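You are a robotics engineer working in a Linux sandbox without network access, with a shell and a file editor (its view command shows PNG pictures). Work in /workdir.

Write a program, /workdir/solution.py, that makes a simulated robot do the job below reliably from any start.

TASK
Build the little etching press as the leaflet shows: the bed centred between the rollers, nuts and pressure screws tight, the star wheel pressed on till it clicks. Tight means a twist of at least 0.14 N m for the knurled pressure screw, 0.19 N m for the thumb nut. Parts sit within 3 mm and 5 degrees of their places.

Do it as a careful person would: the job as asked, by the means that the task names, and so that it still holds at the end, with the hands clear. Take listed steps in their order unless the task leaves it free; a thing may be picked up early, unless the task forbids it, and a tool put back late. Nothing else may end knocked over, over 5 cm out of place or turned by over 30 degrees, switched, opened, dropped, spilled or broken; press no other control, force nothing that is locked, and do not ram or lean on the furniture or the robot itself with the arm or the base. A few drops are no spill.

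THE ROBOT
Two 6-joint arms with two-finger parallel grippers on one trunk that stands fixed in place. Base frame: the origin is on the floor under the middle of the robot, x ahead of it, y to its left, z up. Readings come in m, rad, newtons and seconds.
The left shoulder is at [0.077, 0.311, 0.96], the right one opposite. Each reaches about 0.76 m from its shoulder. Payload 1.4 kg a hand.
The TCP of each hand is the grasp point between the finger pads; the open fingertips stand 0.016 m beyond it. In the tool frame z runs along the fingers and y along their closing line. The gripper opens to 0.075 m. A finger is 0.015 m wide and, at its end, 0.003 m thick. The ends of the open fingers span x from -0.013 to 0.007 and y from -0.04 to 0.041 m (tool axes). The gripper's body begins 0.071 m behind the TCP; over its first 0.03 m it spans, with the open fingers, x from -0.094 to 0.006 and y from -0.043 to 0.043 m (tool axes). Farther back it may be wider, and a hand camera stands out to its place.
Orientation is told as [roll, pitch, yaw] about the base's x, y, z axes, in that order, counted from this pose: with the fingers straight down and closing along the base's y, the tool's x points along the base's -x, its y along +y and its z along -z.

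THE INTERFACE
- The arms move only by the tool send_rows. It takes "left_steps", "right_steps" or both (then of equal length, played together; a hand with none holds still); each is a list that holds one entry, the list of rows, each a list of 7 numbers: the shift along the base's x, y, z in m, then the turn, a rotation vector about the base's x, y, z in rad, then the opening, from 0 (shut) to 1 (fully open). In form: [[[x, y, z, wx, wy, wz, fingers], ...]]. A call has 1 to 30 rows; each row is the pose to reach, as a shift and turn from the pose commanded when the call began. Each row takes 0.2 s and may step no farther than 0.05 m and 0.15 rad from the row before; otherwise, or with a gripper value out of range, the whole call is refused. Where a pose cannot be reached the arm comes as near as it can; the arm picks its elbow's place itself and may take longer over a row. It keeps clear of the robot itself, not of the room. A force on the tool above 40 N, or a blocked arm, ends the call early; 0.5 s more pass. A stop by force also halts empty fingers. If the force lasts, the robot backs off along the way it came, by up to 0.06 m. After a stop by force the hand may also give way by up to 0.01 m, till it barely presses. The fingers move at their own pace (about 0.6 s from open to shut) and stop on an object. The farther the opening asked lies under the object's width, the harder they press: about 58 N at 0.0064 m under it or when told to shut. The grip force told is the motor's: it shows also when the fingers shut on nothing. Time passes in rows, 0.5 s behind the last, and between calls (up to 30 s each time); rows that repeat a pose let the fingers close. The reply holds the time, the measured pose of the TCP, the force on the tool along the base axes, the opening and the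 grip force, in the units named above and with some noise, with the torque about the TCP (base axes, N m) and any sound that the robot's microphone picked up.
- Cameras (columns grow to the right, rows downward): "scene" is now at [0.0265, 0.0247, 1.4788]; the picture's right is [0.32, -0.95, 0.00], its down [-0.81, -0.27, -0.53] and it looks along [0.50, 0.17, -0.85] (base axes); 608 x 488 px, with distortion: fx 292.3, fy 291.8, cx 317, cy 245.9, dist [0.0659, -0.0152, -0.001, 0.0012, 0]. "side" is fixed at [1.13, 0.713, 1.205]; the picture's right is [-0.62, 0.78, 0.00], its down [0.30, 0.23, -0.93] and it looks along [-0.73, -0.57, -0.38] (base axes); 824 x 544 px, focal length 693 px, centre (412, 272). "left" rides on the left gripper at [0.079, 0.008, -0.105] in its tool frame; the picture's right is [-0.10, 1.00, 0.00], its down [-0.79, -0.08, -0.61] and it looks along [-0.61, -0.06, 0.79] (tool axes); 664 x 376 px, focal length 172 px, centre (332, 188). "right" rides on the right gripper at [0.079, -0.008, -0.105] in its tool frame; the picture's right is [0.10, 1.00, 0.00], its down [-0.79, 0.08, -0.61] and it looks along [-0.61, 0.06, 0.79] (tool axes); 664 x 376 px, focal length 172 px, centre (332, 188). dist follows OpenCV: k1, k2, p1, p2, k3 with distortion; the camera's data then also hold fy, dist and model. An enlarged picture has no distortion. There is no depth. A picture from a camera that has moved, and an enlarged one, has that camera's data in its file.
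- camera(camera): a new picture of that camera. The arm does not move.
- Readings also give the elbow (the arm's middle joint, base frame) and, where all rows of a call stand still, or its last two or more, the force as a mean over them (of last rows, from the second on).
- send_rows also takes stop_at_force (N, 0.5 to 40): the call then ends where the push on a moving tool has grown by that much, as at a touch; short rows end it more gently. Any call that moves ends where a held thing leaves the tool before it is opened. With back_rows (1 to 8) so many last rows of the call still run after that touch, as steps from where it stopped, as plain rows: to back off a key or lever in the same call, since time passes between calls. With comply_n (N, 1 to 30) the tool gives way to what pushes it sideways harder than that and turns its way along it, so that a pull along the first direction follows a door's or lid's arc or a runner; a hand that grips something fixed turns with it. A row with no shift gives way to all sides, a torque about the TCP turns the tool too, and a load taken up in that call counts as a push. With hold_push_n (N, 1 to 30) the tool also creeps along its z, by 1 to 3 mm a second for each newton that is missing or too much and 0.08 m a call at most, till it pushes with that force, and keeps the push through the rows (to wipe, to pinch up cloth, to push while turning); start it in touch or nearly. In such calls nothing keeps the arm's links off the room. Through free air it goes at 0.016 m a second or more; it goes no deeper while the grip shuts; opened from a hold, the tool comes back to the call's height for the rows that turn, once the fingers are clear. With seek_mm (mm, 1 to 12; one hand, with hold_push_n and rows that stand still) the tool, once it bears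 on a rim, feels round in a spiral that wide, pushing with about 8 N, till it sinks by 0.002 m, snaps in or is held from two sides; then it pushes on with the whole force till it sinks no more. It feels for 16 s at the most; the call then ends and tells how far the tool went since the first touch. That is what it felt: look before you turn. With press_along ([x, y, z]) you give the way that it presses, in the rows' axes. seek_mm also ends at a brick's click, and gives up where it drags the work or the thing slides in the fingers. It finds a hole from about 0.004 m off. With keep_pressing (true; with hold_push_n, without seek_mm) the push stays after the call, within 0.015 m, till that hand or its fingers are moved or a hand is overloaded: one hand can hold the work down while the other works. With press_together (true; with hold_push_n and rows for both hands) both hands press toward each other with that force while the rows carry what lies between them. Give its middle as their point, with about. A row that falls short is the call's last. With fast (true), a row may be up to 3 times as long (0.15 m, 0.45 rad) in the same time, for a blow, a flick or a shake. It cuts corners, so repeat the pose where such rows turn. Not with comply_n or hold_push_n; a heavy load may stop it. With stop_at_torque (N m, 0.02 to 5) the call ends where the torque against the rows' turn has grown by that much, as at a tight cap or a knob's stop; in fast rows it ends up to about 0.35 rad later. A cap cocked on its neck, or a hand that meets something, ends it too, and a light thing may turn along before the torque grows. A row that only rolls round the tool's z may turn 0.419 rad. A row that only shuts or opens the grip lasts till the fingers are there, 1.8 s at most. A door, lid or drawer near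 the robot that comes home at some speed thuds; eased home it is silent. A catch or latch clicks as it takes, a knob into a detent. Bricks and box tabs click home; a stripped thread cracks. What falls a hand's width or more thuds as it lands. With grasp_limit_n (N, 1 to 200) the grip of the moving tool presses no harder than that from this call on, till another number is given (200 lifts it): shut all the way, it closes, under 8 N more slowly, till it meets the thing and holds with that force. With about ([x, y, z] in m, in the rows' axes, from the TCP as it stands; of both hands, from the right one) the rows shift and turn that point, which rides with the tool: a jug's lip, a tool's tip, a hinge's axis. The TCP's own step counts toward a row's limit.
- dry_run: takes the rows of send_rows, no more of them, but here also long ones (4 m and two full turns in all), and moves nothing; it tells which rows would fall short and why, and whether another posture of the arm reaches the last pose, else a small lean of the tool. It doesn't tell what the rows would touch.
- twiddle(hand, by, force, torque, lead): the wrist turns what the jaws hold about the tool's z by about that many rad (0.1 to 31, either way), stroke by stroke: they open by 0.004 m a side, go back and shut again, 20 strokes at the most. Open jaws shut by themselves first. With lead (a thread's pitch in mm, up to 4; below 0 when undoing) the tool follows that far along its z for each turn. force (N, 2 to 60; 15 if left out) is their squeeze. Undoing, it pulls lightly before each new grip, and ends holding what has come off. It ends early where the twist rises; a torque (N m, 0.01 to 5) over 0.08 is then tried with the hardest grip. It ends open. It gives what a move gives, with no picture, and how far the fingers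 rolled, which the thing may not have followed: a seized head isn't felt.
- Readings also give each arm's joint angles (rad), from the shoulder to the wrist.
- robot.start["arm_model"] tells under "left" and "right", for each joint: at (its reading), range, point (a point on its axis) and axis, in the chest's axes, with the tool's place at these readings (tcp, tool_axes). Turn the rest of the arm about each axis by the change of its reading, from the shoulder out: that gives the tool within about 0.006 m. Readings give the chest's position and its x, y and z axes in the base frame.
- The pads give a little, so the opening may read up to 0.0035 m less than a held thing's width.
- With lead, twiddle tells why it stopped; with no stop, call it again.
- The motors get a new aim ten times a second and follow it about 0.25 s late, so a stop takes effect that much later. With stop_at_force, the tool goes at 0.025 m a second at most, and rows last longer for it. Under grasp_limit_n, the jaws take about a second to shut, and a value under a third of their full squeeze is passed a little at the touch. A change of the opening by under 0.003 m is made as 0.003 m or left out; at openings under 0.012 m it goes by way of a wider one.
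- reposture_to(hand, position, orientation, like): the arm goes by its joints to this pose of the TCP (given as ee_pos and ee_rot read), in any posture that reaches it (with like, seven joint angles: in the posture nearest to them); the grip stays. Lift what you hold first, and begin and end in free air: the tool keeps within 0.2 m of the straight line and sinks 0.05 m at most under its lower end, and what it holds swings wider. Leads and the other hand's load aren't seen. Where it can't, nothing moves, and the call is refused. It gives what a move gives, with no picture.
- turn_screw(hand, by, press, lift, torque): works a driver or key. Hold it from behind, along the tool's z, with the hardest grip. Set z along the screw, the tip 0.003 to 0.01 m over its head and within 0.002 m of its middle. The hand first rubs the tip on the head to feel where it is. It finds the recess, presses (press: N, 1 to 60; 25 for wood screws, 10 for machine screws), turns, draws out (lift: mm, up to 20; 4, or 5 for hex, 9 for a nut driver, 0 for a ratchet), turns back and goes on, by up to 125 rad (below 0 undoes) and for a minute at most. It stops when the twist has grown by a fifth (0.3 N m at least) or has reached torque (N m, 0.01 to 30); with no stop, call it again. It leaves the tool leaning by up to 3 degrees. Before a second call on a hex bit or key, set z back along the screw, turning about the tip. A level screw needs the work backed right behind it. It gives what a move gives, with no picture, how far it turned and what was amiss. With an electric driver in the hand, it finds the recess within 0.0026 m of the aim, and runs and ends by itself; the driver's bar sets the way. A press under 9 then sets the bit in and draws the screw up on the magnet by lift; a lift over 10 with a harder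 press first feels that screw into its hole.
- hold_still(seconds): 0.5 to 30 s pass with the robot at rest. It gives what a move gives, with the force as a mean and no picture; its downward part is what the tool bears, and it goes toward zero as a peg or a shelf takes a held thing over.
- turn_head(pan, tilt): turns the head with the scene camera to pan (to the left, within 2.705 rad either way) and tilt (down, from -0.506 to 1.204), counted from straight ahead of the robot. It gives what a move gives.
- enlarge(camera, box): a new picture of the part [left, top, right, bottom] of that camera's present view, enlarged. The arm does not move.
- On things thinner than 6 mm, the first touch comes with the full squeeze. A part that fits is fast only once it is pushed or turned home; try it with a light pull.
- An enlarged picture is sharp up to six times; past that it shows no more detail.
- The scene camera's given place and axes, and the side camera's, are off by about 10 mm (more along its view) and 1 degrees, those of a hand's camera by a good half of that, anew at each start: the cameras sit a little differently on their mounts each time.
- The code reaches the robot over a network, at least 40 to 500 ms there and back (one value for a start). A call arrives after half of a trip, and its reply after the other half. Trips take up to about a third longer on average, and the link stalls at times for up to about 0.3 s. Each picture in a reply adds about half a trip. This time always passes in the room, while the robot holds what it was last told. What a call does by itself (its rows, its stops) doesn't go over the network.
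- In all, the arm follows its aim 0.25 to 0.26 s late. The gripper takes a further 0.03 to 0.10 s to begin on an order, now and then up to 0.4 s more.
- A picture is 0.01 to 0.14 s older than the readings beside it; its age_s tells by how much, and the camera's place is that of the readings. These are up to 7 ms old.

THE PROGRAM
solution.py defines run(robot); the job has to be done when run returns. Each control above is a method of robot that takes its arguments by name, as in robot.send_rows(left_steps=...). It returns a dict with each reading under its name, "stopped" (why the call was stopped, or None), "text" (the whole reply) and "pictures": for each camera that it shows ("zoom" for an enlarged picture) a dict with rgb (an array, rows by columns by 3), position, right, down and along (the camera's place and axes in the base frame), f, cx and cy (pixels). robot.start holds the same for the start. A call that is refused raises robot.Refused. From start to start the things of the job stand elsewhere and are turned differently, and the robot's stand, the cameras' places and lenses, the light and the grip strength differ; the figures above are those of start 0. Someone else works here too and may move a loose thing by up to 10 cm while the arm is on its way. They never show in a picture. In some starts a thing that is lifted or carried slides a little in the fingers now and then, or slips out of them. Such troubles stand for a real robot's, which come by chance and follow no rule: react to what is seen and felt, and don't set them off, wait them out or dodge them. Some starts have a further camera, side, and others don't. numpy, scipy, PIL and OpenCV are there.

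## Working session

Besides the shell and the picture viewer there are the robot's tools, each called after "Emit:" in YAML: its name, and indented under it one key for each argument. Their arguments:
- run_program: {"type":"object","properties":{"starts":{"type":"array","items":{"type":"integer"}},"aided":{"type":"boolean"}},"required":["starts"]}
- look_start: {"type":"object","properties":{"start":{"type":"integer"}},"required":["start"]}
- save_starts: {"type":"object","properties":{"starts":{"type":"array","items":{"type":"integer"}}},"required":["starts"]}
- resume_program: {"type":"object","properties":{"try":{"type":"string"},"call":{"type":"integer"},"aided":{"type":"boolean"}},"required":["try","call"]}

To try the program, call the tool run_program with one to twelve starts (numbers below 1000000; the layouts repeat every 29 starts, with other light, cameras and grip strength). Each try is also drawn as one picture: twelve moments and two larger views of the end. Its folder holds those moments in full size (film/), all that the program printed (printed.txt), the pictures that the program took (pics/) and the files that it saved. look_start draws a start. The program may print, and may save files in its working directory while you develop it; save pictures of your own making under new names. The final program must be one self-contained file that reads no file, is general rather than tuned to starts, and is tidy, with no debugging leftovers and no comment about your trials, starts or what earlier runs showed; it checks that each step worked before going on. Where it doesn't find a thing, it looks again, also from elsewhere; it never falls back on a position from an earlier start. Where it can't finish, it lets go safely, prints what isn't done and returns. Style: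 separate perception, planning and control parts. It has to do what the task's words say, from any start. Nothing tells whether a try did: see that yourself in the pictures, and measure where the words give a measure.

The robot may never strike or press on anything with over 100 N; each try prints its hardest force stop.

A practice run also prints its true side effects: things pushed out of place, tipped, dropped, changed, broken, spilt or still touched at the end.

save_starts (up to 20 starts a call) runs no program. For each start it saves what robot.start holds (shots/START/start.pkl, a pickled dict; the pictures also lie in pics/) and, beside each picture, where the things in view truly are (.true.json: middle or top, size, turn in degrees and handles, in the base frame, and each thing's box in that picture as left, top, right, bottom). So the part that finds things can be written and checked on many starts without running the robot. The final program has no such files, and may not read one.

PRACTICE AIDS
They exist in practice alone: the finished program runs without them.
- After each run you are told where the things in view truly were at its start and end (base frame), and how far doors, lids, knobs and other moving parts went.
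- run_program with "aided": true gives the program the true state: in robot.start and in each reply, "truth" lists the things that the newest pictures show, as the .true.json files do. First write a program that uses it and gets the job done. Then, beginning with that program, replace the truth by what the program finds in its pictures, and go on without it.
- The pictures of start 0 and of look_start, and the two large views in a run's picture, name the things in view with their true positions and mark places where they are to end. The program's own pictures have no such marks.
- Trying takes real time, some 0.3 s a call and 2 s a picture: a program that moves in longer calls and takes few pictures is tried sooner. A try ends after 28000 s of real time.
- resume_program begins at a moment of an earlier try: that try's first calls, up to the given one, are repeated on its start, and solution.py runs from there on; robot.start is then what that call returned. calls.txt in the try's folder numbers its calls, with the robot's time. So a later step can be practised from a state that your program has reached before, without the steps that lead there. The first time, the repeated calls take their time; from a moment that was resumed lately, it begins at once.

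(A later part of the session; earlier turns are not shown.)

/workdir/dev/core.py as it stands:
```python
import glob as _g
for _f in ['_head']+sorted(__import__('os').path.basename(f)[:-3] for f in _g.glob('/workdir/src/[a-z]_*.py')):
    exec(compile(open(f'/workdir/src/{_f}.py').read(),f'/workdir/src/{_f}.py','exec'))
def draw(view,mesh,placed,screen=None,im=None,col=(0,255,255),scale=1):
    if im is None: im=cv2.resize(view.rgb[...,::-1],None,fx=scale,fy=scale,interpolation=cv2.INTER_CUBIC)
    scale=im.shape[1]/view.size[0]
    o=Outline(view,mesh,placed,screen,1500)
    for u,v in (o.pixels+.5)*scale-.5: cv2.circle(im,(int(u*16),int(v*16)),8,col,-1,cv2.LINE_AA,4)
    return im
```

```bash
cd /workdir; cat dev/harness.py
```

```text
"""dev only: logging of fits, state snapshots for resume_program"""
import core,os,pickle,io,time,json,sys
from core import *
LOG=[None];N=[0];T0=time.time();ROBOT=[None]
def log(*a):
    if LOG[0] is None: LOG[0]=open('log.txt','a')
    r=ROBOT[0]
    print(f'[{r.calls if r else 0:4d} {r.t if r else 0:6.1f} {time.time()-T0:4.0f}]',*[np.round(x,2).tolist() if isinstance(x,np.ndarray) else f'{x:.3f}' if isinstance(x,float) else x for x in a],file=LOG[0],flush=True)
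core.log=log
class Counted:
    def __init__(s,r,calls=0): s._r=r;s.calls=calls;s.t=r.start.get('time_s',0);s.start=r.start;s.Refused=r.Refused;s.truth=r.start.get('truth')
    def __getattr__(s,n):
        f=getattr(s._r,n)
        def g(**k):
            out=f(**k);s.calls+=1;s.t=out.get('time_s',s.t)
            if out.get('truth') is not None: s.truth=out['truth']
            if out.get('stopped'): log('STOP',out['stopped'])
            for l in out.get('text','').split('\n') if n!='enlarge' else ():
                if l and not l.startswith(('left','right','time_s','chest','head pan')) and not out.get('stopped'): log('TEXT',l[:200])
            odd=[k for k in out if not k.startswith(('left','right','time_s','chest','head pan','text','pictures','stopped','truth'))]
            return out
        return g
def save(shot,mesh,placed,screen,tag,fit=None):
    os.makedirs('ov',exist_ok=True);N[0]+=1
    im=draw(shot,mesh,placed,screen);cv2.putText(im,tag,(4,im.shape[0]-8),0,.6,(255,255,255),2)
    cv2.imwrite(f'ov/{N[0]:04d}.jpg',im,[1,88]);return N[0]
_track=Eyes.track
def track(s,shot,mesh,predict,play,screen,sure=SURE):
    before=predict(s.calibration.state);f=_track(s,shot,mesh,predict,play,screen,sure)
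    tag=f'{shot.name} {f.score:.2f} n{f.count} f{shot.f:.0f}'
    log('track',save(shot,mesh,f.placed,screen,tag),tag,'innov',(pose_twist(inverse(before)@f.placed)*1000).round(1),'resid',(pose_twist(inverse(predict(s.calibration.state))@f.placed)*1000).round(1));return f
Eyes.track=track
_lying=Eyes.lying
def lying(s,shot,kind,guesses,radius,without=(),*a,**k):
    r=_lying(s,shot,kind,guesses,radius,without,*a,**k)
    if shot.f>1000 or shot.name!='scene':
        tag=f'{shot.name} {kind.name} {r.score:.2f} e{r.evidence:.0f} f{shot.f:.0f}'
        log('lying',save(shot,kind.mesh,inverse(shot.camera)@r.at,shot.screen(s.bench,kind,r.at,without),tag),tag,(r.at[:3,3]*1000).round(1),'%.1f'%(yaw_of(r.at)/DEG))
    return r
Eyes.lying=lying
KINDS={k.name:k for k in PARTS+(STAND,HOLDER,CRADLE)}
def snapshot(obj,name):
    class P(pickle.Pickler):
        def persistent_id(s,o): return 'robot' if isinstance(o,Counted) else o.name if isinstance(o,Kind) else None
    with open(f'state_{name}.pkl','wb') as f: P(f).dump((ROBOT[0].calls,obj))
    log('SNAPSHOT',name,'call',ROBOT[0].calls)
def restore(path):
    class U(pickle.Unpickler):
        def persistent_load(s,i): return ROBOT[0] if i=='robot' else KINDS[i]
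    calls,obj=U(open(path,'rb')).load()
    if ROBOT[0]: ROBOT[0].calls=calls
    return obj
def wrap_robot(r): ROBOT[0]=Counted(r);return ROBOT[0]
def start_number(): return int(os.getcwd().split('start')[-1].split('_')[0])
def compare(bench):
    from layouts import layout
    L=layout(start_number());S=[m for k,m in L if k is STAND][0];W=S@inverse(bench.stand)
    log('stand err',(pose_twist(inverse(S)@bench.stand)*1000).round(1))
    for k,m in L:
        c=[W@t.at for t in bench.things if t.kind is k]
        if k is STAND: continue
        if not c: log('MISSING',k.name,m[:3,3]);continue
        a=min(c,key=lambda a:norm(apply(a,k.middle)-apply(m,k.middle)));log(' ',k.name,((apply(a,k.middle)-apply(m,k.middle))*1000).round(1),'%.1f'%(wrap(yaw_of(a)-yaw_of(m),math.pi)/DEG))
_closely=Eyes.closely
def closely(s,shot,mesh,at,spread,screen,radius):
    fits=[];_r=core.refine
    def refine(*a,**k): fits.append(_r(*a,**k));return fits[-1]
    core.refine=refine
    try: r=_closely(s,shot,mesh,at,spread,screen,radius)
    finally: core.refine=_r
    f=max(fits,key=lambda f:f.score);name=[k.name for k in KINDS.values() if k.mesh is mesh]
    tag=f'{shot.name} {name[0] if name else ""} {f.score:.2f} n{f.count} f{shot.f:.0f}'
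    log('close',save(shot,mesh,f.placed if r is None else inverse(shot.camera)@r,screen,tag),tag,None if r is None else (pose_twist(inverse(at)@r)*1000).round(1));return r
Eyes.closely=closely
def resumed():
    """the snapshot named in /workdir/dev/resume.txt, if this run begins later than time 0"""
    if ROBOT[0].start.get('time_s',0)<1: return None
    path=open('/workdir/dev/resume.txt').read().strip();log('RESUME',path);return restore(path)
_follow=Arm.follow
def follow(s,postures,opening=None,lead=0.0,free=True,hold=1,**o):
    q0=s.q;r=_follow(s,postures,opening,lead,free,hold,**o);f=lambda v:' '.join('%5.0f'%x for x in v*1000)
    with open('moves.txt','a') as F: print(ROBOT[0].calls,s.hand[0],len(postures),int(free),'q',f(s.q),'| step',f(postures[-1]-q0),'| err',f(s.q-postures[-1]),'| bias',f(s.bias),'| band',f(s.band),file=F)
    return r
Arm.follow=follow

def truth(w,arm,seat,tag):
    r=ROBOT[0]
    if r.start.get('truth') is None and r.truth is None: return
    at=w.bench.stand@seat.at;w.eyes.shot_of(arm,seat.kind,at,.012)
    T=[t for t in (r.truth or []) if seat.kind.name.split()[-1] in t['name'] and norm(np.array(t['centre'])-apply(at,seat.kind.middle))<.04 and 'holder' not in t['name']]
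    log('TRUTH',tag,[(t['centre'],t['yaw'],t['tilt']) for t in T],'F',arm.force,'M',arm.moment,'w %.4f'%arm.width,arm.reply[arm.hand+'_grasp_force'])
core.truth=truth
```

```bash
cd /workdir/src; cat _head.py a_geometry.py b_mesh.py c_parts.py
```

```text
"""Builds the little etching press: rollers, bed, bearing blocks, bridges, nuts, screws, star wheel."""
import itertools
import math

import cv2
import numpy as np
from scipy.optimize import least_squares
from scipy.spatial.transform import Rotation
# ======================================================================================
# Geometry: rigid transforms and the kinematics of the arms
# ======================================================================================
HANDS = ("left", "right")
EX, EY, EZ = np.eye(3)
FINGERS_DOWN = np.diag([-1.0, 1.0, -1.0])
DEG = math.pi / 180


def unit(v):
    return np.asarray(v, float) / (np.linalg.norm(v) + 1e-12)


def norm(v):
    return float(np.linalg.norm(v))


def wrap(angle, period=2 * math.pi):
    return (angle + period / 2) % period - period / 2


def rot(vector):
    return cv2.Rodrigues(np.array(vector, float))[0]


def rotvec(matrix):
    return Rotation.from_matrix(matrix[:3, :3]).as_rotvec()


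def axis_turn(axis, angle):
    """Rotation about the axis 0, 1 or 2; like most of what follows it also takes arrays."""
    angle = np.asarray(angle, float)
    i, j = (axis + 1) % 3, (axis + 2) % 3
    m = np.zeros(angle.shape + (3, 3))
    m[..., axis, axis] = 1
    m[..., i, i] = m[..., j, j] = np.cos(angle)
    m[..., j, i] = np.sin(angle)
    m[..., i, j] = -m[..., j, i]
    return m


def rot_x(angle):
    return axis_turn(0, angle)


def rot_y(angle):
    return axis_turn(1, angle)


def rot_z(angle):
    return axis_turn(2, angle)


def pose(rotation=np.eye(3), position=(0, 0, 0)):
    m = np.zeros(np.broadcast_shapes(np.shape(rotation)[:-2], np.shape(position)[:-1]) + (4, 4))
    m[..., :3, :3], m[..., :3, 3], m[..., 3, 3] = rotation, position, 1
    return m


def shift(x=0.0, y=0.0, z=0.0):
    return pose(position=(x, y, z))


def moved(m, vector):
    return pose(m[..., :3, :3], m[..., :3, 3] + vector)


def flat_pose(x, y, z, yaw):
    return pose(rot_z(yaw), (x, y, z))


def yaw_of(m):
    return np.arctan2(m[..., 1, 0], m[..., 0, 0])


def inverse(m):
    back = np.swapaxes(m[..., :3, :3], -1, -2)
    return pose(back, -(back @ m[..., :3, 3:])[..., 0])


def apply(m, points):
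    if m.ndim > 2:
        return points @ np.swapaxes(m[..., :3, :3], -1, -2) + m[..., None, :3, 3]
    return np.asarray(points, float) @ m[:3, :3].T + m[:3, 3]


def twist_pose(x):
    """The pose made of a shift x[:3] and a rotation vector x[3:]."""
    return pose(rot(x[3:6]), x[:3])


def pose_twist(m):
    return np.r_[m[:3, 3], rotvec(m)]


def adjoint(m):
    """Carries twists from the frame m into the frame that m is given in."""
    r = m[:3, :3]
    return np.block([[r, np.cross(m[:3, 3], r.T).T], [np.zeros((3, 3)), r]])


def between(a, b, shares):
    """Poses on the straight way from a to b."""
    turn = rotvec(b[:3, :3] @ a[:3, :3].T)
    return np.array([pose(rot(s * turn) @ a[:3, :3], a[:3, 3] + s * (b[:3, 3] - a[:3, 3])) for s in shares])


def apart(a, b):
    """The distance and the angle between poses."""
    cosine = ((a[..., :3, :3] * b[..., :3, :3]).sum((-1, -2)) - 1) / 2
    return np.linalg.norm(a[..., :3, 3] - b[..., :3, 3], axis=-1), np.arccos(np.clip(cosine, -1, 1))


def turned_about(m, point, vector):
    r = rot(vector)
    return pose(r @ m[:3, :3], point + r @ (m[:3, 3] - point))


def angle_between(a, b):
    return math.acos(float(np.clip(unit(a) @ unit(b), -1, 1)))


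def turn_onto(a, b):
    """The shortest rotation vector that takes the direction a to b."""
    return unit(np.cross(a, b)) * angle_between(a, b)


JOINT_LOW = np.array([-2.58, -1.536, 0.36, -1.536, 0.035, -2.059])
JOINT_HIGH = np.array([3.02, 2.059, 3.054, 1.536, 3.107, 2.059])
UPPER_ARM, FOREARM, WRIST_DROP = 0.264, (0.245, 0.06), 0.074
TOOL_OFFSET, TOOL_LENGTH = 0.044, 0.1663
STRAIGHT_ELBOW = math.atan2(FOREARM[1], FOREARM[0])


def side_of(hand):
    return 1 if hand == "left" else -1


def shoulder_of(hand):
    return np.array([0.06, 0.3 * side_of(hand), 0.96])


def link_poses(hand, q):
    """Frames of the six joints, from the shoulder out, and of the tool."""
    s, h, q = side_of(hand), math.pi / 2, np.moveaxis(q, -1, 0)
    steps = (pose(rot_z(-s * q[0]), shoulder_of(hand)), pose(rot_y(q[1]), (0.02, 0, 0)),
             pose(rot_y(q[2] - h), (0, 0, UPPER_ARM)), pose(rot_y(q[3] - h), (FOREARM[0], 0, FOREARM[1])),
             pose(rot_x(s * (q[4] - h)), (0, 0, -WRIST_DROP)), pose(rot_z(s * q[5])),
             pose(FINGERS_DOWN, (-TOOL_OFFSET, 0, -TOOL_LENGTH)))
    return list(itertools.accumulate(steps, np.matmul))


def tool_pose(hand, q):
    return link_poses(hand, q)[-1]


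def joint_angles(hand, m):
    """Inverse kinematics with the elbow up. Beyond the arm's length the elbow's angle is under straight."""
    s = side_of(hand)
    wrist = m[..., :3, 3] - TOOL_OFFSET * m[..., :3, 0] - TOOL_LENGTH * m[..., :3, 2] - shoulder_of(hand)
    bearing = np.arctan2(wrist[..., 1], wrist[..., 0])
    local = rot_z(-bearing) @ m[..., :3, :3] @ FINGERS_DOWN
    pitch = np.arctan2(local[..., 0, 2], local[..., 2, 2])
    lean = -np.arcsin(np.clip(local[..., 1, 2], -1, 1))
    roll = yaw_of(rot_x(-lean) @ rot_y(-pitch) @ local)
    r = np.hypot(wrist[..., 0], wrist[..., 1]) - 0.02 + WRIST_DROP * np.sin(pitch)
    z = wrist[..., 2] + WRIST_DROP * np.cos(pitch)
    fore = math.hypot(*FOREARM)
    cosine = (r * r + z * z - UPPER_ARM ** 2 - fore ** 2) / (2 * UPPER_ARM * fore)
    bend = np.arccos(np.clip(cosine, -1, 1)) - np.maximum(cosine - 1, 0)
    q2 = np.arctan2(r, z) - np.arctan2(fore * np.sin(bend), UPPER_ARM + fore * np.cos(bend))
    q3 = bend + STRAIGHT_ELBOW
    return np.stack([-s * bearing, q2, q3, wrap(pitch - q2 - q3 + math.pi), s * lean + math.pi / 2, s * roll], -1)


def joint_margin(q):
    """How far, in rad, the joints are from their limits and the elbow from nearly straight."""
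    return np.minimum(q - JOINT_LOW, JOINT_HIGH - q).min(-1)


class Chain:
    """An arm as it truly is: its joints stand off their readings, and its foot off its place."""

    def __init__(self, hand, offsets=np.zeros(6), foot=np.zeros(6)):
        self.hand, self.offsets, self.shoulder = hand, offsets, shoulder_of(hand)
        self.base = shift(*self.shoulder) @ twist_pose(foot) @ shift(*-self.shoulder)

    def links(self, q):
        return [self.base @ m for m in link_poses(self.hand, q + self.offsets)]

    def tool(self, q):
        return self.base @ tool_pose(self.hand, q + self.offsets)

    def joints(self, tool):
        return joint_angles(self.hand, inverse(self.base) @ tool) - self.offsets

    def margin(self, q):
        return np.minimum(joint_margin(q), q[..., 2] + self.offsets[2] - JOINT_LOW[2])

    def bearing(self, point):
        return math.atan2(point[1] - self.shoulder[1], point[0] - self.shoulder[0])

    def jacobian(self, q, point):
        """How a point, given in the tool's frame, shifts and how the tool turns with each joint."""
        s, links = side_of(self.hand), self.links(q)
        axes = np.array([link[:3, :3] @ axis for link, axis in zip(links, (-s * EZ, EY, EY, EY, s * EX, s * EZ))])
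        levers = apply(links[-1], point) - [link[:3, 3] for link in links[:6]]
        return np.c_[np.cross(axes, levers), axes].T


def read_pose(reply, hand):
    return pose(Rotation.from_euler("xyz", reply[hand + "_ee_rot"]).as_matrix() @ FINGERS_DOWN, reply[hand + "_ee_pos"])
# ======================================================================================
# Perception: solid shapes as meshes
# ======================================================================================
class Mesh:
    """Triangles, to tell what hides what, and edges with the normals of their two faces."""
    FIELDS = ("corners", "normals", "signs", "ends", "sides", "sharp")

    def __init__(self, *arrays):
        self.corners, self.normals, self.signs, self.ends, self.sides, self.sharp = arrays

    def at(self, m):
        r = m[:3, :3].T
        return Mesh(apply(m, self.corners), self.normals @ r, self.signs, apply(m, self.ends),
                    self.sides @ r, self.sharp)

    def without_edges(self):
        return Mesh(self.corners, self.normals, self.signs, self.ends[:0], self.sides[:0], self.sharp[:0])


def join(*meshes):
    return Mesh(*(np.concatenate([getattr(m, f) for m in meshes]) for f in Mesh.FIELDS))


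def loft(rings, hole=False, crease=35):
    """The solid (or hole) through counter-clockwise rings of points, listed from the bottom up."""
    rings = np.asarray(rings, float)
    after = np.roll(rings, -1, axis=1)
    a, b, c, d = rings[:-1], after[:-1], after[1:], rings[1:]
    walls = np.cross(c - a, d - b)
    walls /= np.linalg.norm(walls, axis=2, keepdims=True) + 1e-15
    if hole:
        walls = -walls
    count = rings.shape[1]
    corners = [np.stack([a, b, c], 2).reshape(-1, 3, 3), np.stack([a, c, d], 2).reshape(-1, 3, 3)]
    normals = [walls.reshape(-1, 3)] * 2
    signs = [np.ones(2 * len(normals[0]))]
    caps = []
    for k, way in ((0, -1), (-1, 1)):
        centre = np.tile(rings[k].mean(0), (count, 1))
        fan = np.cross(rings[k] - centre, after[k] - centre)
        up = unit(fan.sum(0))
        caps.append(np.tile(way * up, (1, count, 1)))
        corners.append(np.stack([centre, rings[k], after[k]], 1))
        normals.append(caps[-1][0])
        signs.append(np.sign(fan @ up) * (-1 if hole else 1))
    faces = np.concatenate([caps[0], walls, caps[1]])
    ends = np.concatenate([np.stack([rings, after], 2), np.stack([a, d], 2)]).reshape(-1, 2, 3)
    sides = np.concatenate([np.stack([faces[:-1], faces[1:]], 2),
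                            np.stack([np.roll(walls, 1, axis=1), walls], 2)]).reshape(-1, 2, 3)
    sharp = (sides[:, 0] * sides[:, 1]).sum(1) < math.cos(crease * DEG)
    return Mesh(np.concatenate(corners), np.concatenate(normals), np.concatenate(signs), ends, sides, sharp)


def inset(outline, by):
    outline = np.asarray(outline, float)
    along = np.roll(outline, -1, axis=0) - outline
    inward = np.c_[-along[:, 1], along[:, 0]] / np.linalg.norm(along, axis=1, keepdims=True)
    before = np.roll(inward, 1, axis=0)
    return outline + by * (inward + before) / (1 + (inward * before).sum(1, keepdims=True))


def prism(outline, low, high, bevel=0.0, hole=False):
    """A counter-clockwise outline drawn out along z, with bevelled rims. Sizes are in mm."""
    by = -bevel if hole else bevel
    layers = [(by, low), (0, low + bevel), (0, high - bevel), (by, high)] if bevel else [(0, low), (0, high)]
    return loft([np.c_[inset(outline, i), np.full(len(outline), z)] / 1000 for i, z in layers], hole)


def arc(x, y, radius, first, last, steps):
    angles = np.linspace(first, last, steps + 1) * DEG
    return [(x + radius * math.cos(a), y + radius * math.sin(a)) for a in angles]


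def rectangle(half_x, half_y, radius=0.0, steps=3):
    signs = ((1, 1), (-1, 1), (-1, -1), (1, -1))
    if not radius:
        return [(i * half_x, j * half_y) for i, j in signs]
    return [p for k, (i, j) in enumerate(signs)
            for p in arc(i * (half_x - radius), j * (half_y - radius), radius, 90 * k, 90 * k + 90, steps)]


def lathe(profile, sides=24, hole=False):
    """The (radius, z) profile turned about z. Sizes are in mm."""
    angles = np.arange(sides) * 2 * math.pi / sides
    grow = 2 / (1 + math.cos(math.pi / sides))
    return loft([np.c_[grow * r * np.cos(angles), grow * r * np.sin(angles), np.full(sides, z)] / 1000
                 for r, z in profile], hole)


def ball(radius):
    return lathe([(radius * math.cos(a), radius * math.sin(a)) for a in np.linspace(-80, 80, 8) * DEG], 14)


def mm(x=0.0, y=0.0, z=0.0):
    return shift(x / 1000, y / 1000, z / 1000)


Z_TO_Y = pose(rot_x(-math.pi / 2))
Z_TO_X = pose(rot_y(math.pi / 2))
UPRIGHT = pose(rot_x(math.pi / 2))
HALF_TURN = pose(rot_z(math.pi))
# ======================================================================================
# The kit and the gripper: shapes for seeing, solids for planning. Sizes are in mm.
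# ======================================================================================
def stand_mesh():
    side = [(80, 14.5), (80, 23.5), (66, 33.6), (57.2, 51), (54, 79), (54, 149.7), (9.4, 149.7), (6.4, 146.7)]
    side += arc(0, 71.3, 6.4, 0, -60, 2)
    plate = prism(side + [(0, 64.9)] + [(-x, z) for x, z in side[::-1]], -7, 7, 0.9)
    window = prism(arc(30, 117.4, 11.1, 0, 180, 5) + arc(30, 71.5, 11.1, 180, 360, 5), -7, 7, 0.9, hole=True)
    stud = lathe([(2.9, 149.7), (2.9, 169), (1.9, 170)], 12)
    post = lathe([(4.8, 14.5), (4.8, 82.4)], 12)
    half = join(join(plate, window, window.at(mm(-60))).at(mm(0, 59) @ UPRIGHT), stud.at(mm(44, 59)),
                stud.at(mm(-44, 59)), prism(rectangle(6, 46.2, 1.5, 1), 82.4, 88.9).at(mm(84)),
                post.at(mm(84, 34)), post.at(mm(84, -34)))
    return join(half, half.at(HALF_TURN), prism(rectangle(112, 66, 6.7), 2.5, 14.5, 1.1))


def roller_mesh(end):
    return lathe([(5, -end), (5.8, 0.8 - end), (5.8, -50.1), (7.8, -50.1), (7.8, -45), (18, -45), (18, 45), (7.8, 45),
                  (7.8, 50.1), (5.8, 50.1), (5.8, 65.2), (5, 66)], 28).at(Z_TO_Y)


def bed_mesh():
    handle = prism(rectangle(5, 25, 1.5, 1), 5, 21.7, 1).at(mm(104))
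    return join(prism(rectangle(110, 50.5, 3), 0, 5), handle, handle.at(HALF_TURN))


def block_mesh():
    side = [(4.6, 0), (5.9, 2), (5.9, 26), (4.6, 28)]
    web = prism(side + [(-x, z) for x, z in side[::-1]], -7.5, 7.5).at(UPRIGHT)
    flange = prism(rectangle(13, 2), 3, 25, 0.8).at(mm(0, 9.5))
    return join(web, flange, flange.at(HALF_TURN))


def bridge_mesh():
    hole = lathe([(3.45, 0), (3.45, 11)], 14, hole=True)
    return join(prism(rectangle(55, 11, 4), 0, 11), hole.at(mm(44)), hole.at(mm(-44)),
                lathe([(9.5, 11), (9.5, 15.7)], 20), lathe([(4.3, 11), (4.3, 15.7)], 16, hole=True))


def nut_mesh():
    return join(lathe([(7.6, 0), (7.6, 5), (13.1, 5), (13.1, 15)], 28), lathe([(3.07, 0), (3.07, 15)], 14, hole=True))


def screw_mesh():
    return lathe([(3, 0), (3.9, 1), (3.9, 17.5), (7.8, 17.5), (7.8, 20.5), (3.9, 20.5), (3.9, 38.7), (14.7, 38.7),
                  (14.7, 51)], 28)


def wheel_mesh():
    spoke = join(lathe([(3.5, 12), (3.5, 50.5)], 10).at(Z_TO_X), ball(7.75).at(mm(54.5))).at(mm(0, 0, 7.5))
    return join(lathe([(13, 0.5), (13, 25), (11, 27)], 24), *(spoke.at(m) for m in turns(4)))


def cradle_mesh():
    top = [(70, 14), (50, 14), (38, 2), (26, 14)]
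    rail = prism([(70, 0)] + top + [(-x, z) for x, z in top[::-1]] + [(-70, 0)], -5, 5).at(mm(0, 36) @ UPRIGHT)
    return join(rail, rail.at(HALF_TURN), prism(rectangle(10, 31), 0, 6))


def fingers_mesh(width):
    stations = ((-61.5, -90.4, 21.6), (-52.6, -88.4, 20.7), (-46.6, -70.9, 18.9), (-38.6, -52.4, 16),
                (-28.6, -44.2, 12.4), (-18.6, -35.8, 8.7), (-8.6, -27.3, 5.9), (1.4, -18.8, 4.9),
                (11.9, -6.1, 3.6), (13.4, -3.7, 2.6))
    halves = []
    for way in (1, -1):
        rings = []
        for z, back, thickness in stations:
            front, inner = 5.6 + 0.0143 * (13.4 - z), 500 * width - 0.2 + 0.05 * (13.4 - z)
            ring = [(front, inner + thickness), (back, inner + thickness), (back, inner), (front, inner)]
            rings.append([(x / 1000, way * y / 1000, z / 1000) for x, y in ring[::way]])
        halves.append(loft(rings))
    both = join(*halves)
    low = both.ends[:, :, 2].min(1) > -0.055
    return Mesh(both.corners, both.normals, both.signs, both.ends[low], both.sides[low], both.sharp[low] & False)


def gripper_screen(width):
    return join(fingers_mesh(width), prism(rectangle(50, 45), -140, -62).at(mm(-44))).without_edges()


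def turns(count, axis=2):
    return pose(axis_turn(axis, np.arange(count) * 2 * math.pi / count))


def box(x, y, z, radius=0.0, frame=np.eye(4)):
    """A solid from the ranges of its core along x, y, z, grown by radius across z."""
    spans = np.array([x, y, z], float) / 1000
    return frame @ shift(*spans.mean(1)), np.ptp(spans, axis=1) / 2, radius / 1000


def rod(radius, low, high, frame=np.eye(4)):
    return box((0, 0), (0, 0), (low, high), radius, frame)


def both_ways(*solids):
    return [(m @ frame, half, radius) for frame, half, radius in solids for m in turns(2)]


PINCH, NAIL = np.array([0.001, 0.0, 0.007]), np.array([0.004, 0.0, 0.0145])


def pinches(points, yaws, tilts, by=PINCH):
    """Tool poses that bring a place between the fingertips to the points (mm) at the angles given (degrees)."""
    yaw, tilt = (a.ravel() * DEG for a in np.meshgrid(yaws, tilts, indexing="ij"))
    axes = rot_z(yaw) @ rot_y(-tilt) @ FINGERS_DOWN
    return np.concatenate([pose(axes, np.array(point) / 1000 - axes @ by) for point in points])


class Kind:
    """What is known of a sort of part.

    patch: the colour, the least and the most area (mm2) and the height (mm) of the patch that gives it away.
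    alike: the turns that leave it the same. axis: the one that it is round about.
    grasps: the tool poses that hold it, at the opening width. rest: its origin's height as it is laid out."""

    def __init__(self, name, count, mesh, solids, patch=None, alike=turns(2), axis=None, grasps=None, width=0, rest=0):
        self.name, self.count, self.mesh, self.solids, self.patch = name, count, mesh, solids, patch
        self.alike, self.axis, self.grasps, self.width, self.rest = alike, axis, grasps, width / 1000, rest / 1000
        corners = mesh.corners.reshape(-1, 3)
        self.bounds = np.array(list(itertools.product(*zip(corners.min(0), corners.max(0)))))
        self.middle = self.bounds.mean(0)
        self.radius = float(np.linalg.norm(corners - self.middle, axis=1).max())

    def nearest(self, at, near):
        """The pose that looks the same as at and is turned least from near."""
        if self.axis is None or self is WHEEL:
            return at
        spin = rotvec(at[:3, :3].T @ near[:3, :3])[self.axis]
        return at @ pose(axis_turn(self.axis, spin))


TILTS, STEEP_TILTS = np.arange(-10, 51, 5), np.arange(-10, 61, 5)
ROLLER_GRASPS = pinches([(0, y, 3) for y in range(-16, 17, 4)], (90, -90), np.arange(15, 41, 5))
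STAND = Kind("stand", 1, stand_mesh(), both_ways(
    box((-54, 54), (52, 66), (0, 150)), box((-80, 80), (52, 66), (0, 34)), box((78, 90), (-46, 46), (0, 89)),
    rod(3, 150, 170, mm(44, 59)), rod(3, 150, 170, mm(-44, 59))) + [box((-112, 112), (-66, 66), (0, 15))],
    ("green", 9000, 50000, 50))
DRIVE_ROLLER = Kind("long drive roller", 1, roller_mesh(90.3), [rod(18, -45, 45, Z_TO_Y), rod(6, -90, 66, Z_TO_Y)],
                    ("steel", 500, 3500, 8), turns(48, 1), 1, ROLLER_GRASPS, 36, 25)
PRESSURE_ROLLER = Kind("short pressure roller", 1, roller_mesh(66),
                       [rod(18, -45, 45, Z_TO_Y), rod(6, -66, 66, Z_TO_Y)], ("steel", 500, 3500, 8),
                       np.concatenate([turns(48, 1), HALF_TURN @ turns(48, 1)]), 1, ROLLER_GRASPS, 36, 25)
BED = Kind("bed", 1, bed_mesh(),
           [box((-110, 110), (-50, 50), (0, 5))] + both_ways(box((99, 109), (-25, 25), (0, 22))),
           ("brown", 7000, 30000, 5), grasps=pinches([(-104, 0, 19)], (90, -90), TILTS), width=10)
BLOCK = Kind("bearing block", 2, block_mesh(), [box((-13, 13), (-11.5, 11.5), (0, 28))], ("brass", 120, 1600, 14),
             grasps=pinches([(0, 0, 24.5)], (0,), TILTS), width=23)
BRIDGE = Kind("bridge", 2, bridge_mesh(), [box((-51, 51), (-7, 7), (0, 11), 4), rod(9.5, 0, 16)],
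              ("red", 500, 4000, 9), grasps=pinches([(x, 0, 11.5) for x in (0, -22, -44)], (0,), TILTS), width=22)
NUT = Kind("thumb nut", 4, nut_mesh(), [rod(13, 5, 15), rod(7.6, 0, 5)], ("brass", 120, 1600, 10), turns(36), 2,
           pinches([(0, 0, 11)], (0,), STEEP_TILTS), 26)
SCREW = Kind("pressure screw", 2, screw_mesh(), [rod(14.7, 39, 51), rod(4, 0, 39), rod(8, 17, 21)],
             ("black", 300, 1400, 45), turns(36), 2, pinches([(0, 0, 45)], (0,), STEEP_TILTS), 29, 2)
WHEEL = Kind("star wheel", 1, wheel_mesh(), [rod(13, 0, 27)] + both_ways(
    rod(3.5, 0, 50, mm(0, 0, 7.5) @ Z_TO_X), rod(3.5, 0, 50, mm(0, 0, 7.5) @ Z_TO_Y),
    rod(7.7, 0, 15.5, mm(54.5)), rod(7.7, 0, 15.5, mm(0, 54.5))), ("green", 250, 1400, 16), turns(36), 2,
    pinches([(0, 0, 24)], (0,), TILTS), 26)
HOLDER = Kind("screw holder", 1, prism(rectangle(52, 22, 3.5, 2), 0, 19.5), [box((-52, 52), (-22, 22), (0, 20))])
CRADLE = Kind("roller cradle", 1, cradle_mesh(),
              both_ways(box((-70, 70), (31, 41), (0, 14))) + [box((-10, 10), (-31, 31), (0, 6))])
MAKESHIFT_GRASPS = {
    BLOCK: (pinches([(0, 0, 20)], range(0, 180, 15), range(0, 56, 5)), 0.048),
    BRIDGE: (np.concatenate([pinches([(0, 0, 12)], range(0, 180, 15), range(0, 56, 5), NAIL),
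                             pinches([(-48, 0, 3)], range(-24, 25, 8), range(30, 51, 5), NAIL)]), 0.04)}
PARTS = (DRIVE_ROLLER, PRESSURE_ROLLER, BED, BLOCK, BRIDGE, NUT, SCREW, WHEEL)
```

```bash
cd /workdir/src; cat d_edges.py e_calibration.py f_bench.py
```

```text
# ======================================================================================
# Perception: pictures, and fitting a mesh to the edges in them
# ======================================================================================
class View:
    """A picture without distortion and the pose that its camera is said to have."""

    def __init__(self, picture):
        self.rgb = np.ascontiguousarray(picture["rgb"])
        self.f, self.centre = float(picture["f"]), np.array([picture["cx"], picture["cy"]], float) - 0.5
        axes = np.column_stack([picture["right"], picture["down"], picture["along"]])
        self.told = pose(Rotation.from_matrix(axes).as_matrix(), picture["position"])
        self.size = np.array(self.rgb.shape[1::-1])
        self._tones = {}

    def tones(self, blur):
        """The picture on a scale that gives dark and light parts a like contrast."""
        if blur not in self._tones:
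            smooth = cv2.GaussianBlur(self.rgb.astype(np.float32), (0, 0), blur)
            self._tones[blur] = np.log(smooth + 30)
        return self._tones[blur]

    def project(self, points):
        return points[..., :2] / np.maximum(points[..., 2:], 1e-3) * self.f + self.centre

    def rays(self, pixels):
        xy = (np.asarray(pixels, float) - self.centre) / self.f
        return np.concatenate([xy, np.ones(xy.shape[:-1] + (1,))], -1)

    def holds(self, pixels, border=0):
        return ((pixels >= border) & (pixels <= self.size - 1 - border)).all(-1)


def hidden(points, mesh, slack=0.0008):
    """Which points lie behind the mesh; both are given in the camera's frame."""
    front = ((mesh.normals * mesh.corners[:, 0]).sum(1) < 0) & (mesh.corners[:, :, 2].max(1) > 0.005)
    a, b, c = mesh.corners[front].transpose(1, 0, 2)
    volume = (np.cross(a, b) * c).sum(1)
    solid = np.abs(volume) > 1e-14
    a, b, c, volume, signs = a[solid], b[solid], c[solid], volume[solid, None], mesh.signs[front][solid]
    nearer = (points * (1 - slack / np.linalg.norm(points, axis=1, keepdims=True)) + [3e-6, 2e-6, 0])
    nearer = nearer.astype(np.float32)
    u, v, w = (nearer @ (np.cross(p, q) / volume).astype(np.float32).T for p, q in ((b, c), (c, a), (a, b)))
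    return ((u > 0) & (v > 0) & (w > 0) & (u + v + w > 1)) @ signs.astype(np.float32) > 0.5


class Outline:
    """Points on the visible edges of a mesh at a pose in the camera's frame."""

    def __init__(self, view, mesh, placed, screen=None, most=500):
        local = mesh.at(placed)
        sight = local.ends.mean(1)
        facing = -(local.sides * sight[:, None]).sum(2) / np.linalg.norm(sight, axis=1, keepdims=True)
        rim = (facing[:, 0] > 0) != (facing[:, 1] > 0)
        shown = np.flatnonzero((rim | (mesh.sharp & (facing.min(1) > 0))) & (local.ends[:, :, 2].min(1) > 0.02))
        pixels = view.project(local.ends[shown])
        lengths = np.minimum(np.linalg.norm(pixels[:, 1] - pixels[:, 0], axis=1), 1500)
        run = np.r_[0, np.cumsum(lengths)]
        solid = local if screen is None else join(local, screen)
        spacing = max(3.0, run[-1] / (6 * most))
        marks = np.arange(spacing / 2, run[-1], spacing)
        k = np.searchsorted(run, marks, side="right") - 1
        share = ((marks - run[k]) / lengths[k])[:, None]
        ends = mesh.ends[shown[k]]
        points = ends[:, 0] + share * (ends[:, 1] - ends[:, 0])
        seen = apply(placed, points)
        keep = np.flatnonzero(view.holds(view.project(seen), 4))
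        keep = keep[::max(1, len(keep) // (2 * most))]
        keep = keep[~hidden(seen[keep], solid)]
        along = (pixels[k, 1] - pixels[k, 0])[keep] / lengths[k][keep, None]
        self.points, self.across = points[keep], np.c_[-along[:, 1], along[:, 0]]
        self.edge, self.share, self.rim = shown[k][keep], share[keep], rim[shown[k]][keep]
        self.pixels = view.project(seen[keep])

    def __len__(self):
        return len(self.points)


EDGE_FAINT, EDGE_CLEAR = 0.012, 0.06


def edge_profiles(view, pixels, across, span, blur):
    """The strength of the colour change along each point's normal, at offsets -span .. span."""
    offsets = np.arange(-span - 1, span + 2, dtype=np.float32)
    grid = pixels[:, None] + across[:, None] * offsets[:, None]
    along = np.c_[across[:, 1], -across[:, 0]][:, None]
    colours = sum(cv2.remap(view.tones(blur), (grid + s * along).astype(np.float32), None, cv2.INTER_LINEAR,
                            borderMode=cv2.BORDER_REPLICATE) for s in (-1.5, 0, 1.5)) / 3
    return np.linalg.norm(colours[:, 2:] - colours[:, :-2], axis=2) / 2


def nearest_edges(view, pixels, across, reach):
    """For each point the offset of the likeliest edge about reach pixels around it, and its clearness."""
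    span = int(2.5 * reach + 2)
    strength = edge_profiles(view, pixels, across, span, 0.9 if reach < 5 else 1.4)
    before, here, after = strength[:, :-2], strength[:, 1:-1], strength[:, 2:]
    peak = (here >= before) & (here > after) & (here > EDGE_FAINT)
    offsets = np.arange(-span + 1, span) + 0.5 * (before - after) / np.minimum(before - 2 * here + after, -1e-6)
    clearness = peak * here / (here + EDGE_CLEAR)
    best = (clearness * np.exp(-0.5 * (np.clip(offsets, -span, span) / reach) ** 2)).argmax(1)
    rows = np.arange(len(best))
    return np.clip(offsets[rows, best], -span, span), clearness[rows, best]


class Fit:
    """A pose in the camera's frame, how well the picture bears it out, and how firmly it is fixed."""

    def __init__(self, placed, score=0.0, count=0, information=None):
        self.placed, self.score, self.count, self.information = placed, score, count, information


def refine(view, mesh, placed, screen=None, reaches=(6, 3, 2, 1.5), prior=None, most=500):
    """Draws the pose to the picture's edges. prior is a pose and the information (6 x 6) about it."""
    centre, belief = prior or (placed, np.diag(1 / np.array([0.03] * 3 + [0.3] * 3) ** 2))
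    for reach in reaches:
        outline = Outline(view, mesh, placed, screen, most)
        if len(outline) < 12:
            return Fit(placed)
        offsets, clearness = nearest_edges(view, outline.pixels, outline.across, reach)
        goal = (outline.pixels * outline.across).sum(1) + offsets
        noise = max(0.4 * reach, 0.6) * math.sqrt(max(len(outline) / 40, 1))
        for _ in range(3):
            seen = apply(placed, outline.points)
            miss = goal - (view.project(seen) * outline.across).sum(1)
            slope = np.c_[outline.across, -(outline.across * seen[:, :2]).sum(1) / seen[:, 2]]
            slope = (slope * view.f / seen[:, 2:]) @ placed[:3, :3]
            jacobian = np.c_[slope, np.cross(outline.points, slope)]
            weighted = jacobian.T * (clearness / (1 + (miss / (0.6 * reach)) ** 2) / noise ** 2)
            information = weighted @ jacobian
            pull = weighted @ miss + belief @ pose_twist(inverse(placed) @ centre)
            placed = placed @ twist_pose(np.linalg.solve(information + belief, pull))
    agreement = np.minimum(clearness / 0.35, 1) * np.exp(-0.5 * (miss / 1.0) ** 2)
    return Fit(placed, float(agreement.mean()), len(outline), information)


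def oriented_edges(view, step):
    """Eight maps, shrunk by step, of how clear an edge of each direction is at each place."""
    key = ("oriented", step)
    if key not in view._tones:
        tones = view.tones(max(0.9, 0.45 * step))[::step, ::step]
        dx, dy = (cv2.Sobel(tones, -1, i, 1 - i, ksize=3) / 8 for i in (1, 0))
        xx, xy, yy = (dx * dx).sum(2), (dx * dy).sum(2), (dy * dy).sum(2)
        strength, direction = np.sqrt(xx + yy), 0.5 * np.arctan2(2 * xy, xx - yy)
        clearness = strength ** 2 / (strength ** 2 + EDGE_CLEAR ** 2)
        view._tones[key] = np.stack([clearness * (np.cos(direction - k * math.pi / 8) ** 6 - 0.2)
                                     for k in range(8)])
    return view._tones[key]


def slide(view, mesh, placed, radius, screen=None):
    """The best sideways shift of a pose, within radius pixels, and its score."""
    outline = Outline(view, mesh, placed, screen, 120)
    if len(outline) < 12:
        return placed, -1.0
    extent = np.ptp(outline.pixels, axis=0).max()
    step = int(np.clip(extent / 70, 1, 4))
    span = int(radius / step) + 1
    maps = np.pad(oriented_edges(view, step), ((0, 0), (span, span + 1), (span, span + 1)))
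    bins = np.round(np.arctan2(outline.across[:, 1], outline.across[:, 0]) * 8 / math.pi).astype(int) % 8
    cells = np.round(outline.pixels / step).astype(int)
    total = sum(maps[k, v:v + 2 * span + 1, u:u + 2 * span + 1] for k, (u, v) in zip(bins, cells)) / len(outline)
    v, u = np.unravel_index(total.argmax(), total.shape)
    middle = outline.pixels.mean(0)
    before, after = view.rays([middle, middle + step * np.array([u - span, v - span])])
    return pose(rot(turn_onto(before, after))) @ placed, float(total.max())


def search(view, mesh, guesses, radius, screen=None, prior=None, tries=3):
    """The best fit from several guesses, each of which may be radius metres off sideways.

    prior, if given, makes a prior for refine from a pose."""
    slid = sorted((slide(view, mesh, g, radius * view.f / g[2, 3], screen) for g in guesses), key=lambda s: -s[1])
    fits = [refine(view, mesh, placed, screen, (6, 4, 3, 2, 1.5, 1.5), prior and prior(placed))
            for placed, _ in slid[:tries]]
    return max(fits, key=lambda fit: fit.score)
# ======================================================================================
# Perception: where the arms and the cameras truly are
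# ======================================================================================
def variances(*spreads):
    return np.diag(np.concatenate([np.ravel(s) for s in spreads]) ** 2)


ARM_SPREAD = [0.008, 0.012, 0.015, 0.06, 0.025, 0.06] + [0.005] * 3 + [0.012] * 3 + [0.003] * 3 + [0.015] * 3
FINGER_PLAY = variances([0.0003] * 3, [0.004] * 3)
USUAL_TABLE_HEIGHT = 0.75
CAMERA_PLAY = {"scene": variances([0.0002] * 3, [0.0004] * 3), "hand": variances([0.0008] * 3, [0.003] * 3)}


class Calibration:
    """A Kalman filter over the errors of both arms and of the three cameras, and over the stand's pose."""
    SLOTS = {"left": slice(0, 18), "right": slice(18, 36), "scene": slice(36, 42), "stand": slice(42, 46)}

    def __init__(self, start):
        self.mounts = {hand: inverse(read_pose(start, hand)) @ View(start["pictures"][hand]).told for hand in HANDS}
        self.state, self.pinned = np.r_[np.zeros(44), USUAL_TABLE_HEIGHT, 0], False
        self.covariance = variances(ARM_SPREAD, ARM_SPREAD, [0.01, 0.01, 0.015], [0.018] * 3, np.zeros(4))

    def _slot(self, name, state):
        return (self.state if state is None else state)[self.SLOTS[name]]

    def chain(self, hand, state=None):
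        errors = self._slot(hand, state)
        return Chain(hand, errors[:6].copy(), errors[12:])

    def mount(self, hand, state=None):
        return self.mounts[hand] @ twist_pose(self._slot(hand, state)[6:12])

    def posture(self, hand, told):
        """The joint readings that go with the pose told for a hand's camera."""
        return joint_angles(hand, told @ inverse(self.mounts[hand]))

    def camera(self, name, told, state=None):
        if name == "scene":
            return told @ twist_pose(self._slot(name, state))
        return self.chain(name, state).tool(self.posture(name, told)) @ self.mount(name, state)

    def stand(self, state=None):
        return flat_pose(*self._slot("stand", state))

    def doubt_stand(self, spreads, at=None):
        """Widens what is believed of the stand's x, y, z and yaw, about a new pose if one is given."""
        slot = self.SLOTS["stand"]
        if at is not None:
            self.state[slot] = np.r_[at[:3, 3], wrap(yaw_of(at), math.pi)]
        self.covariance[slot, slot] += variances(spreads)

    def pin_stand(self):
        """Takes the stand's present pose as the frame that all later errors are counted in."""
        slot, p = self.SLOTS["stand"], self.covariance
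        self.covariance = p - p[:, slot] @ np.linalg.pinv(p[slot, slot]) @ p[slot]
        self.pinned = True

    def foresee(self, predict, play, state=None):
        """The pose in a camera's frame that predict makes of the state, its slopes and its covariance."""
        state = self.state if state is None else state
        placed = predict(state)
        back = inverse(placed)
        changes = np.array([back @ predict(state + 1e-6 * e) for e in np.eye(len(state))]) / 1e-6
        slopes = changes[:, (0, 1, 2, 2, 0, 1), (3, 3, 3, 1, 2, 0)].T
        return placed, slopes, slopes @ self.covariance @ slopes.T + adjoint(back) @ play @ adjoint(back).T

    def absorb(self, predict, play, fit):
        """Takes in a fit that was made under the prior from foresee."""
        state = self.state
        for _ in range(3):
            placed, slopes, spread = self.foresee(predict, play, state)
            gain = self.covariance @ slopes.T @ np.linalg.inv(spread)
            state = self.state + gain @ (pose_twist(inverse(placed) @ fit.placed) + slopes @ (state - self.state))
        left = np.linalg.inv(np.linalg.inv(spread) + fit.information)
        self.state, self.covariance = state, self.covariance - gain @ (spread - left) @ gain.T
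# ======================================================================================
# Perception: what is on the table
# ======================================================================================
class Thing:
    """A part at a pose. Once it is fitted to the press the pose counts from the stand."""

    def __init__(self, kind, at):
        self.kind, self.at, self.fitted, self.carried = kind, at, False, False


class Bench:
    """What is believed to be where."""

    def __init__(self, calibration):
        self.calibration, self.things, self.ground = calibration, [], np.zeros((0, 2), np.float32)

    def note_ground(self):
        """Wherever things lie there is table; so there is between them."""
        feet = [apply(at, kind.bounds)[:, :2] for kind, at in self.placed()]
        self.ground = cv2.convexHull(np.concatenate([self.ground] + feet).astype(np.float32))[:, 0]

    def covers(self, points):
        return np.array([cv2.pointPolygonTest(self.ground, (float(x), float(y)), False) >= 0 for x, y, _ in points])

    @property
    def stand(self):
        return self.calibration.stand()

    @property
    def table(self):
        return self.stand[2, 3]

    def loose(self, kind):
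        return [t for t in self.things if t.kind is kind and not t.fitted]

    def lacking(self):
        return [kind for kind in PARTS if sum(t.kind is kind for t in self.things) < kind.count]

    def placed(self, without=()):
        """The kind and the pose of everything but the things named and those in a hand."""
        stand = self.stand
        rest = [(t.kind, stand @ t.at if t.fitted else t.at) for t in self.things
                if t not in without and not t.carried]
        return rest if STAND in without else [(STAND, stand)] + rest

    def room(self, without=()):
        return Room(self.table, [solid for kind, at in self.placed(without) for solid in placed_solids(kind, at)])

    def screen(self, camera, centre, radius, without=()):
        """In a camera's frame, the meshes that may hide some of a ball."""
        back, sight = inverse(camera), centre - camera[:3, 3]
        meshes = []
        for kind, at in self.placed(without):
            middle = apply(at, kind.middle) - camera[:3, 3]
            share = np.clip(middle @ sight / (sight @ sight), 0, 1)
            if norm(middle - share * sight) < kind.radius + share * radius:
                meshes.append(kind.mesh.without_edges().at(back @ at))
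        return meshes


def ground_colour(pixels):
    """The table's colour, from pixels of which the lighter half mostly shows it."""
    return np.median(pixels[pixels.sum(1) >= np.median(pixels.sum(1))], 0) * 0.96


def colour_masks(rgb, table_colour):
    """The pixels of each of the kit's colours, told by how they differ from the table's."""
    red, green, blue = np.log((cv2.GaussianBlur(rgb, (0, 0), 0.8) + 5.0) / (table_colour + 5.0)).transpose(2, 0, 1)
    warm, cool, light = red - green, blue - green, (red + green + blue) / 3
    return {"green": (warm < -0.18) & (light < -0.2),
            "brown": (warm > 0.12) & (warm < 0.36) & (np.abs(cool) < 0.11) & (light < -0.18),
            "red": (warm > 0.45) & (cool > -0.12),
            "brass": (cool < -0.42) & (warm < 0.35),
            "black": (light < -0.72) & (np.abs(warm) < 0.17) & (cool > 0.03),
            "steel": (cool > 0.085) & (warm < -0.02) & (light > -0.05)}


def within_reach(points):
    return (points[..., 0] > 0.15) & np.any(
        [np.linalg.norm(points[..., :2] - shoulder_of(hand)[:2], axis=-1) < 0.76 for hand in HANDS], 0)


class Shot(View):
    """A view with its camera's best known pose and, in the camera's frame, the meshes that ride before it."""

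    def __init__(self, picture, name, calibration, near=()):
        super().__init__(picture)
        self.name, self.near = name, list(near)
        self.camera = calibration.camera(name, self.told)

    def cast(self, pixels, height):
        """Where the pixels' rays meet a level plane."""
        rays = self.rays(pixels) @ self.camera[:3, :3].T
        return self.camera[:3, 3] + rays * (height - self.camera[2, 3]) / np.minimum(rays[..., 2:], -0.02)

    def pixels(self, points):
        return self.project(apply(inverse(self.camera), points))

    def screen(self, bench, kind, at, without):
        meshes = self.near + bench.screen(self.camera, apply(at, kind.middle), kind.radius, without)
        return join(*meshes) if meshes else None

    def patches(self, table):
        """By colour, the middle pixel and the area in square metres of each patch within the arms' reach."""
        grid = np.stack(np.meshgrid(*map(np.arange, self.size)), -1)
        ground = self.cast(grid, table)
        inside = within_reach(ground)
        if inside.sum() < 100:
            return {}
        masks = colour_masks(self.rgb, ground_colour(self.rgb[inside]))
        found = {}
        for colour, mask in masks.items():
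            joined = cv2.morphologyEx(np.uint8(mask & inside), cv2.MORPH_CLOSE, np.ones((3, 3), np.uint8))
            _, _, stats, middles = cv2.connectedComponentsWithStats(joined)
            ranges = np.linalg.norm(self.cast(middles, table) - self.camera[:3, 3], axis=1)
            found[colour] = list(zip(middles, stats[:, cv2.CC_STAT_AREA] * (ranges / self.f) ** 2))[1:]
        return found
```

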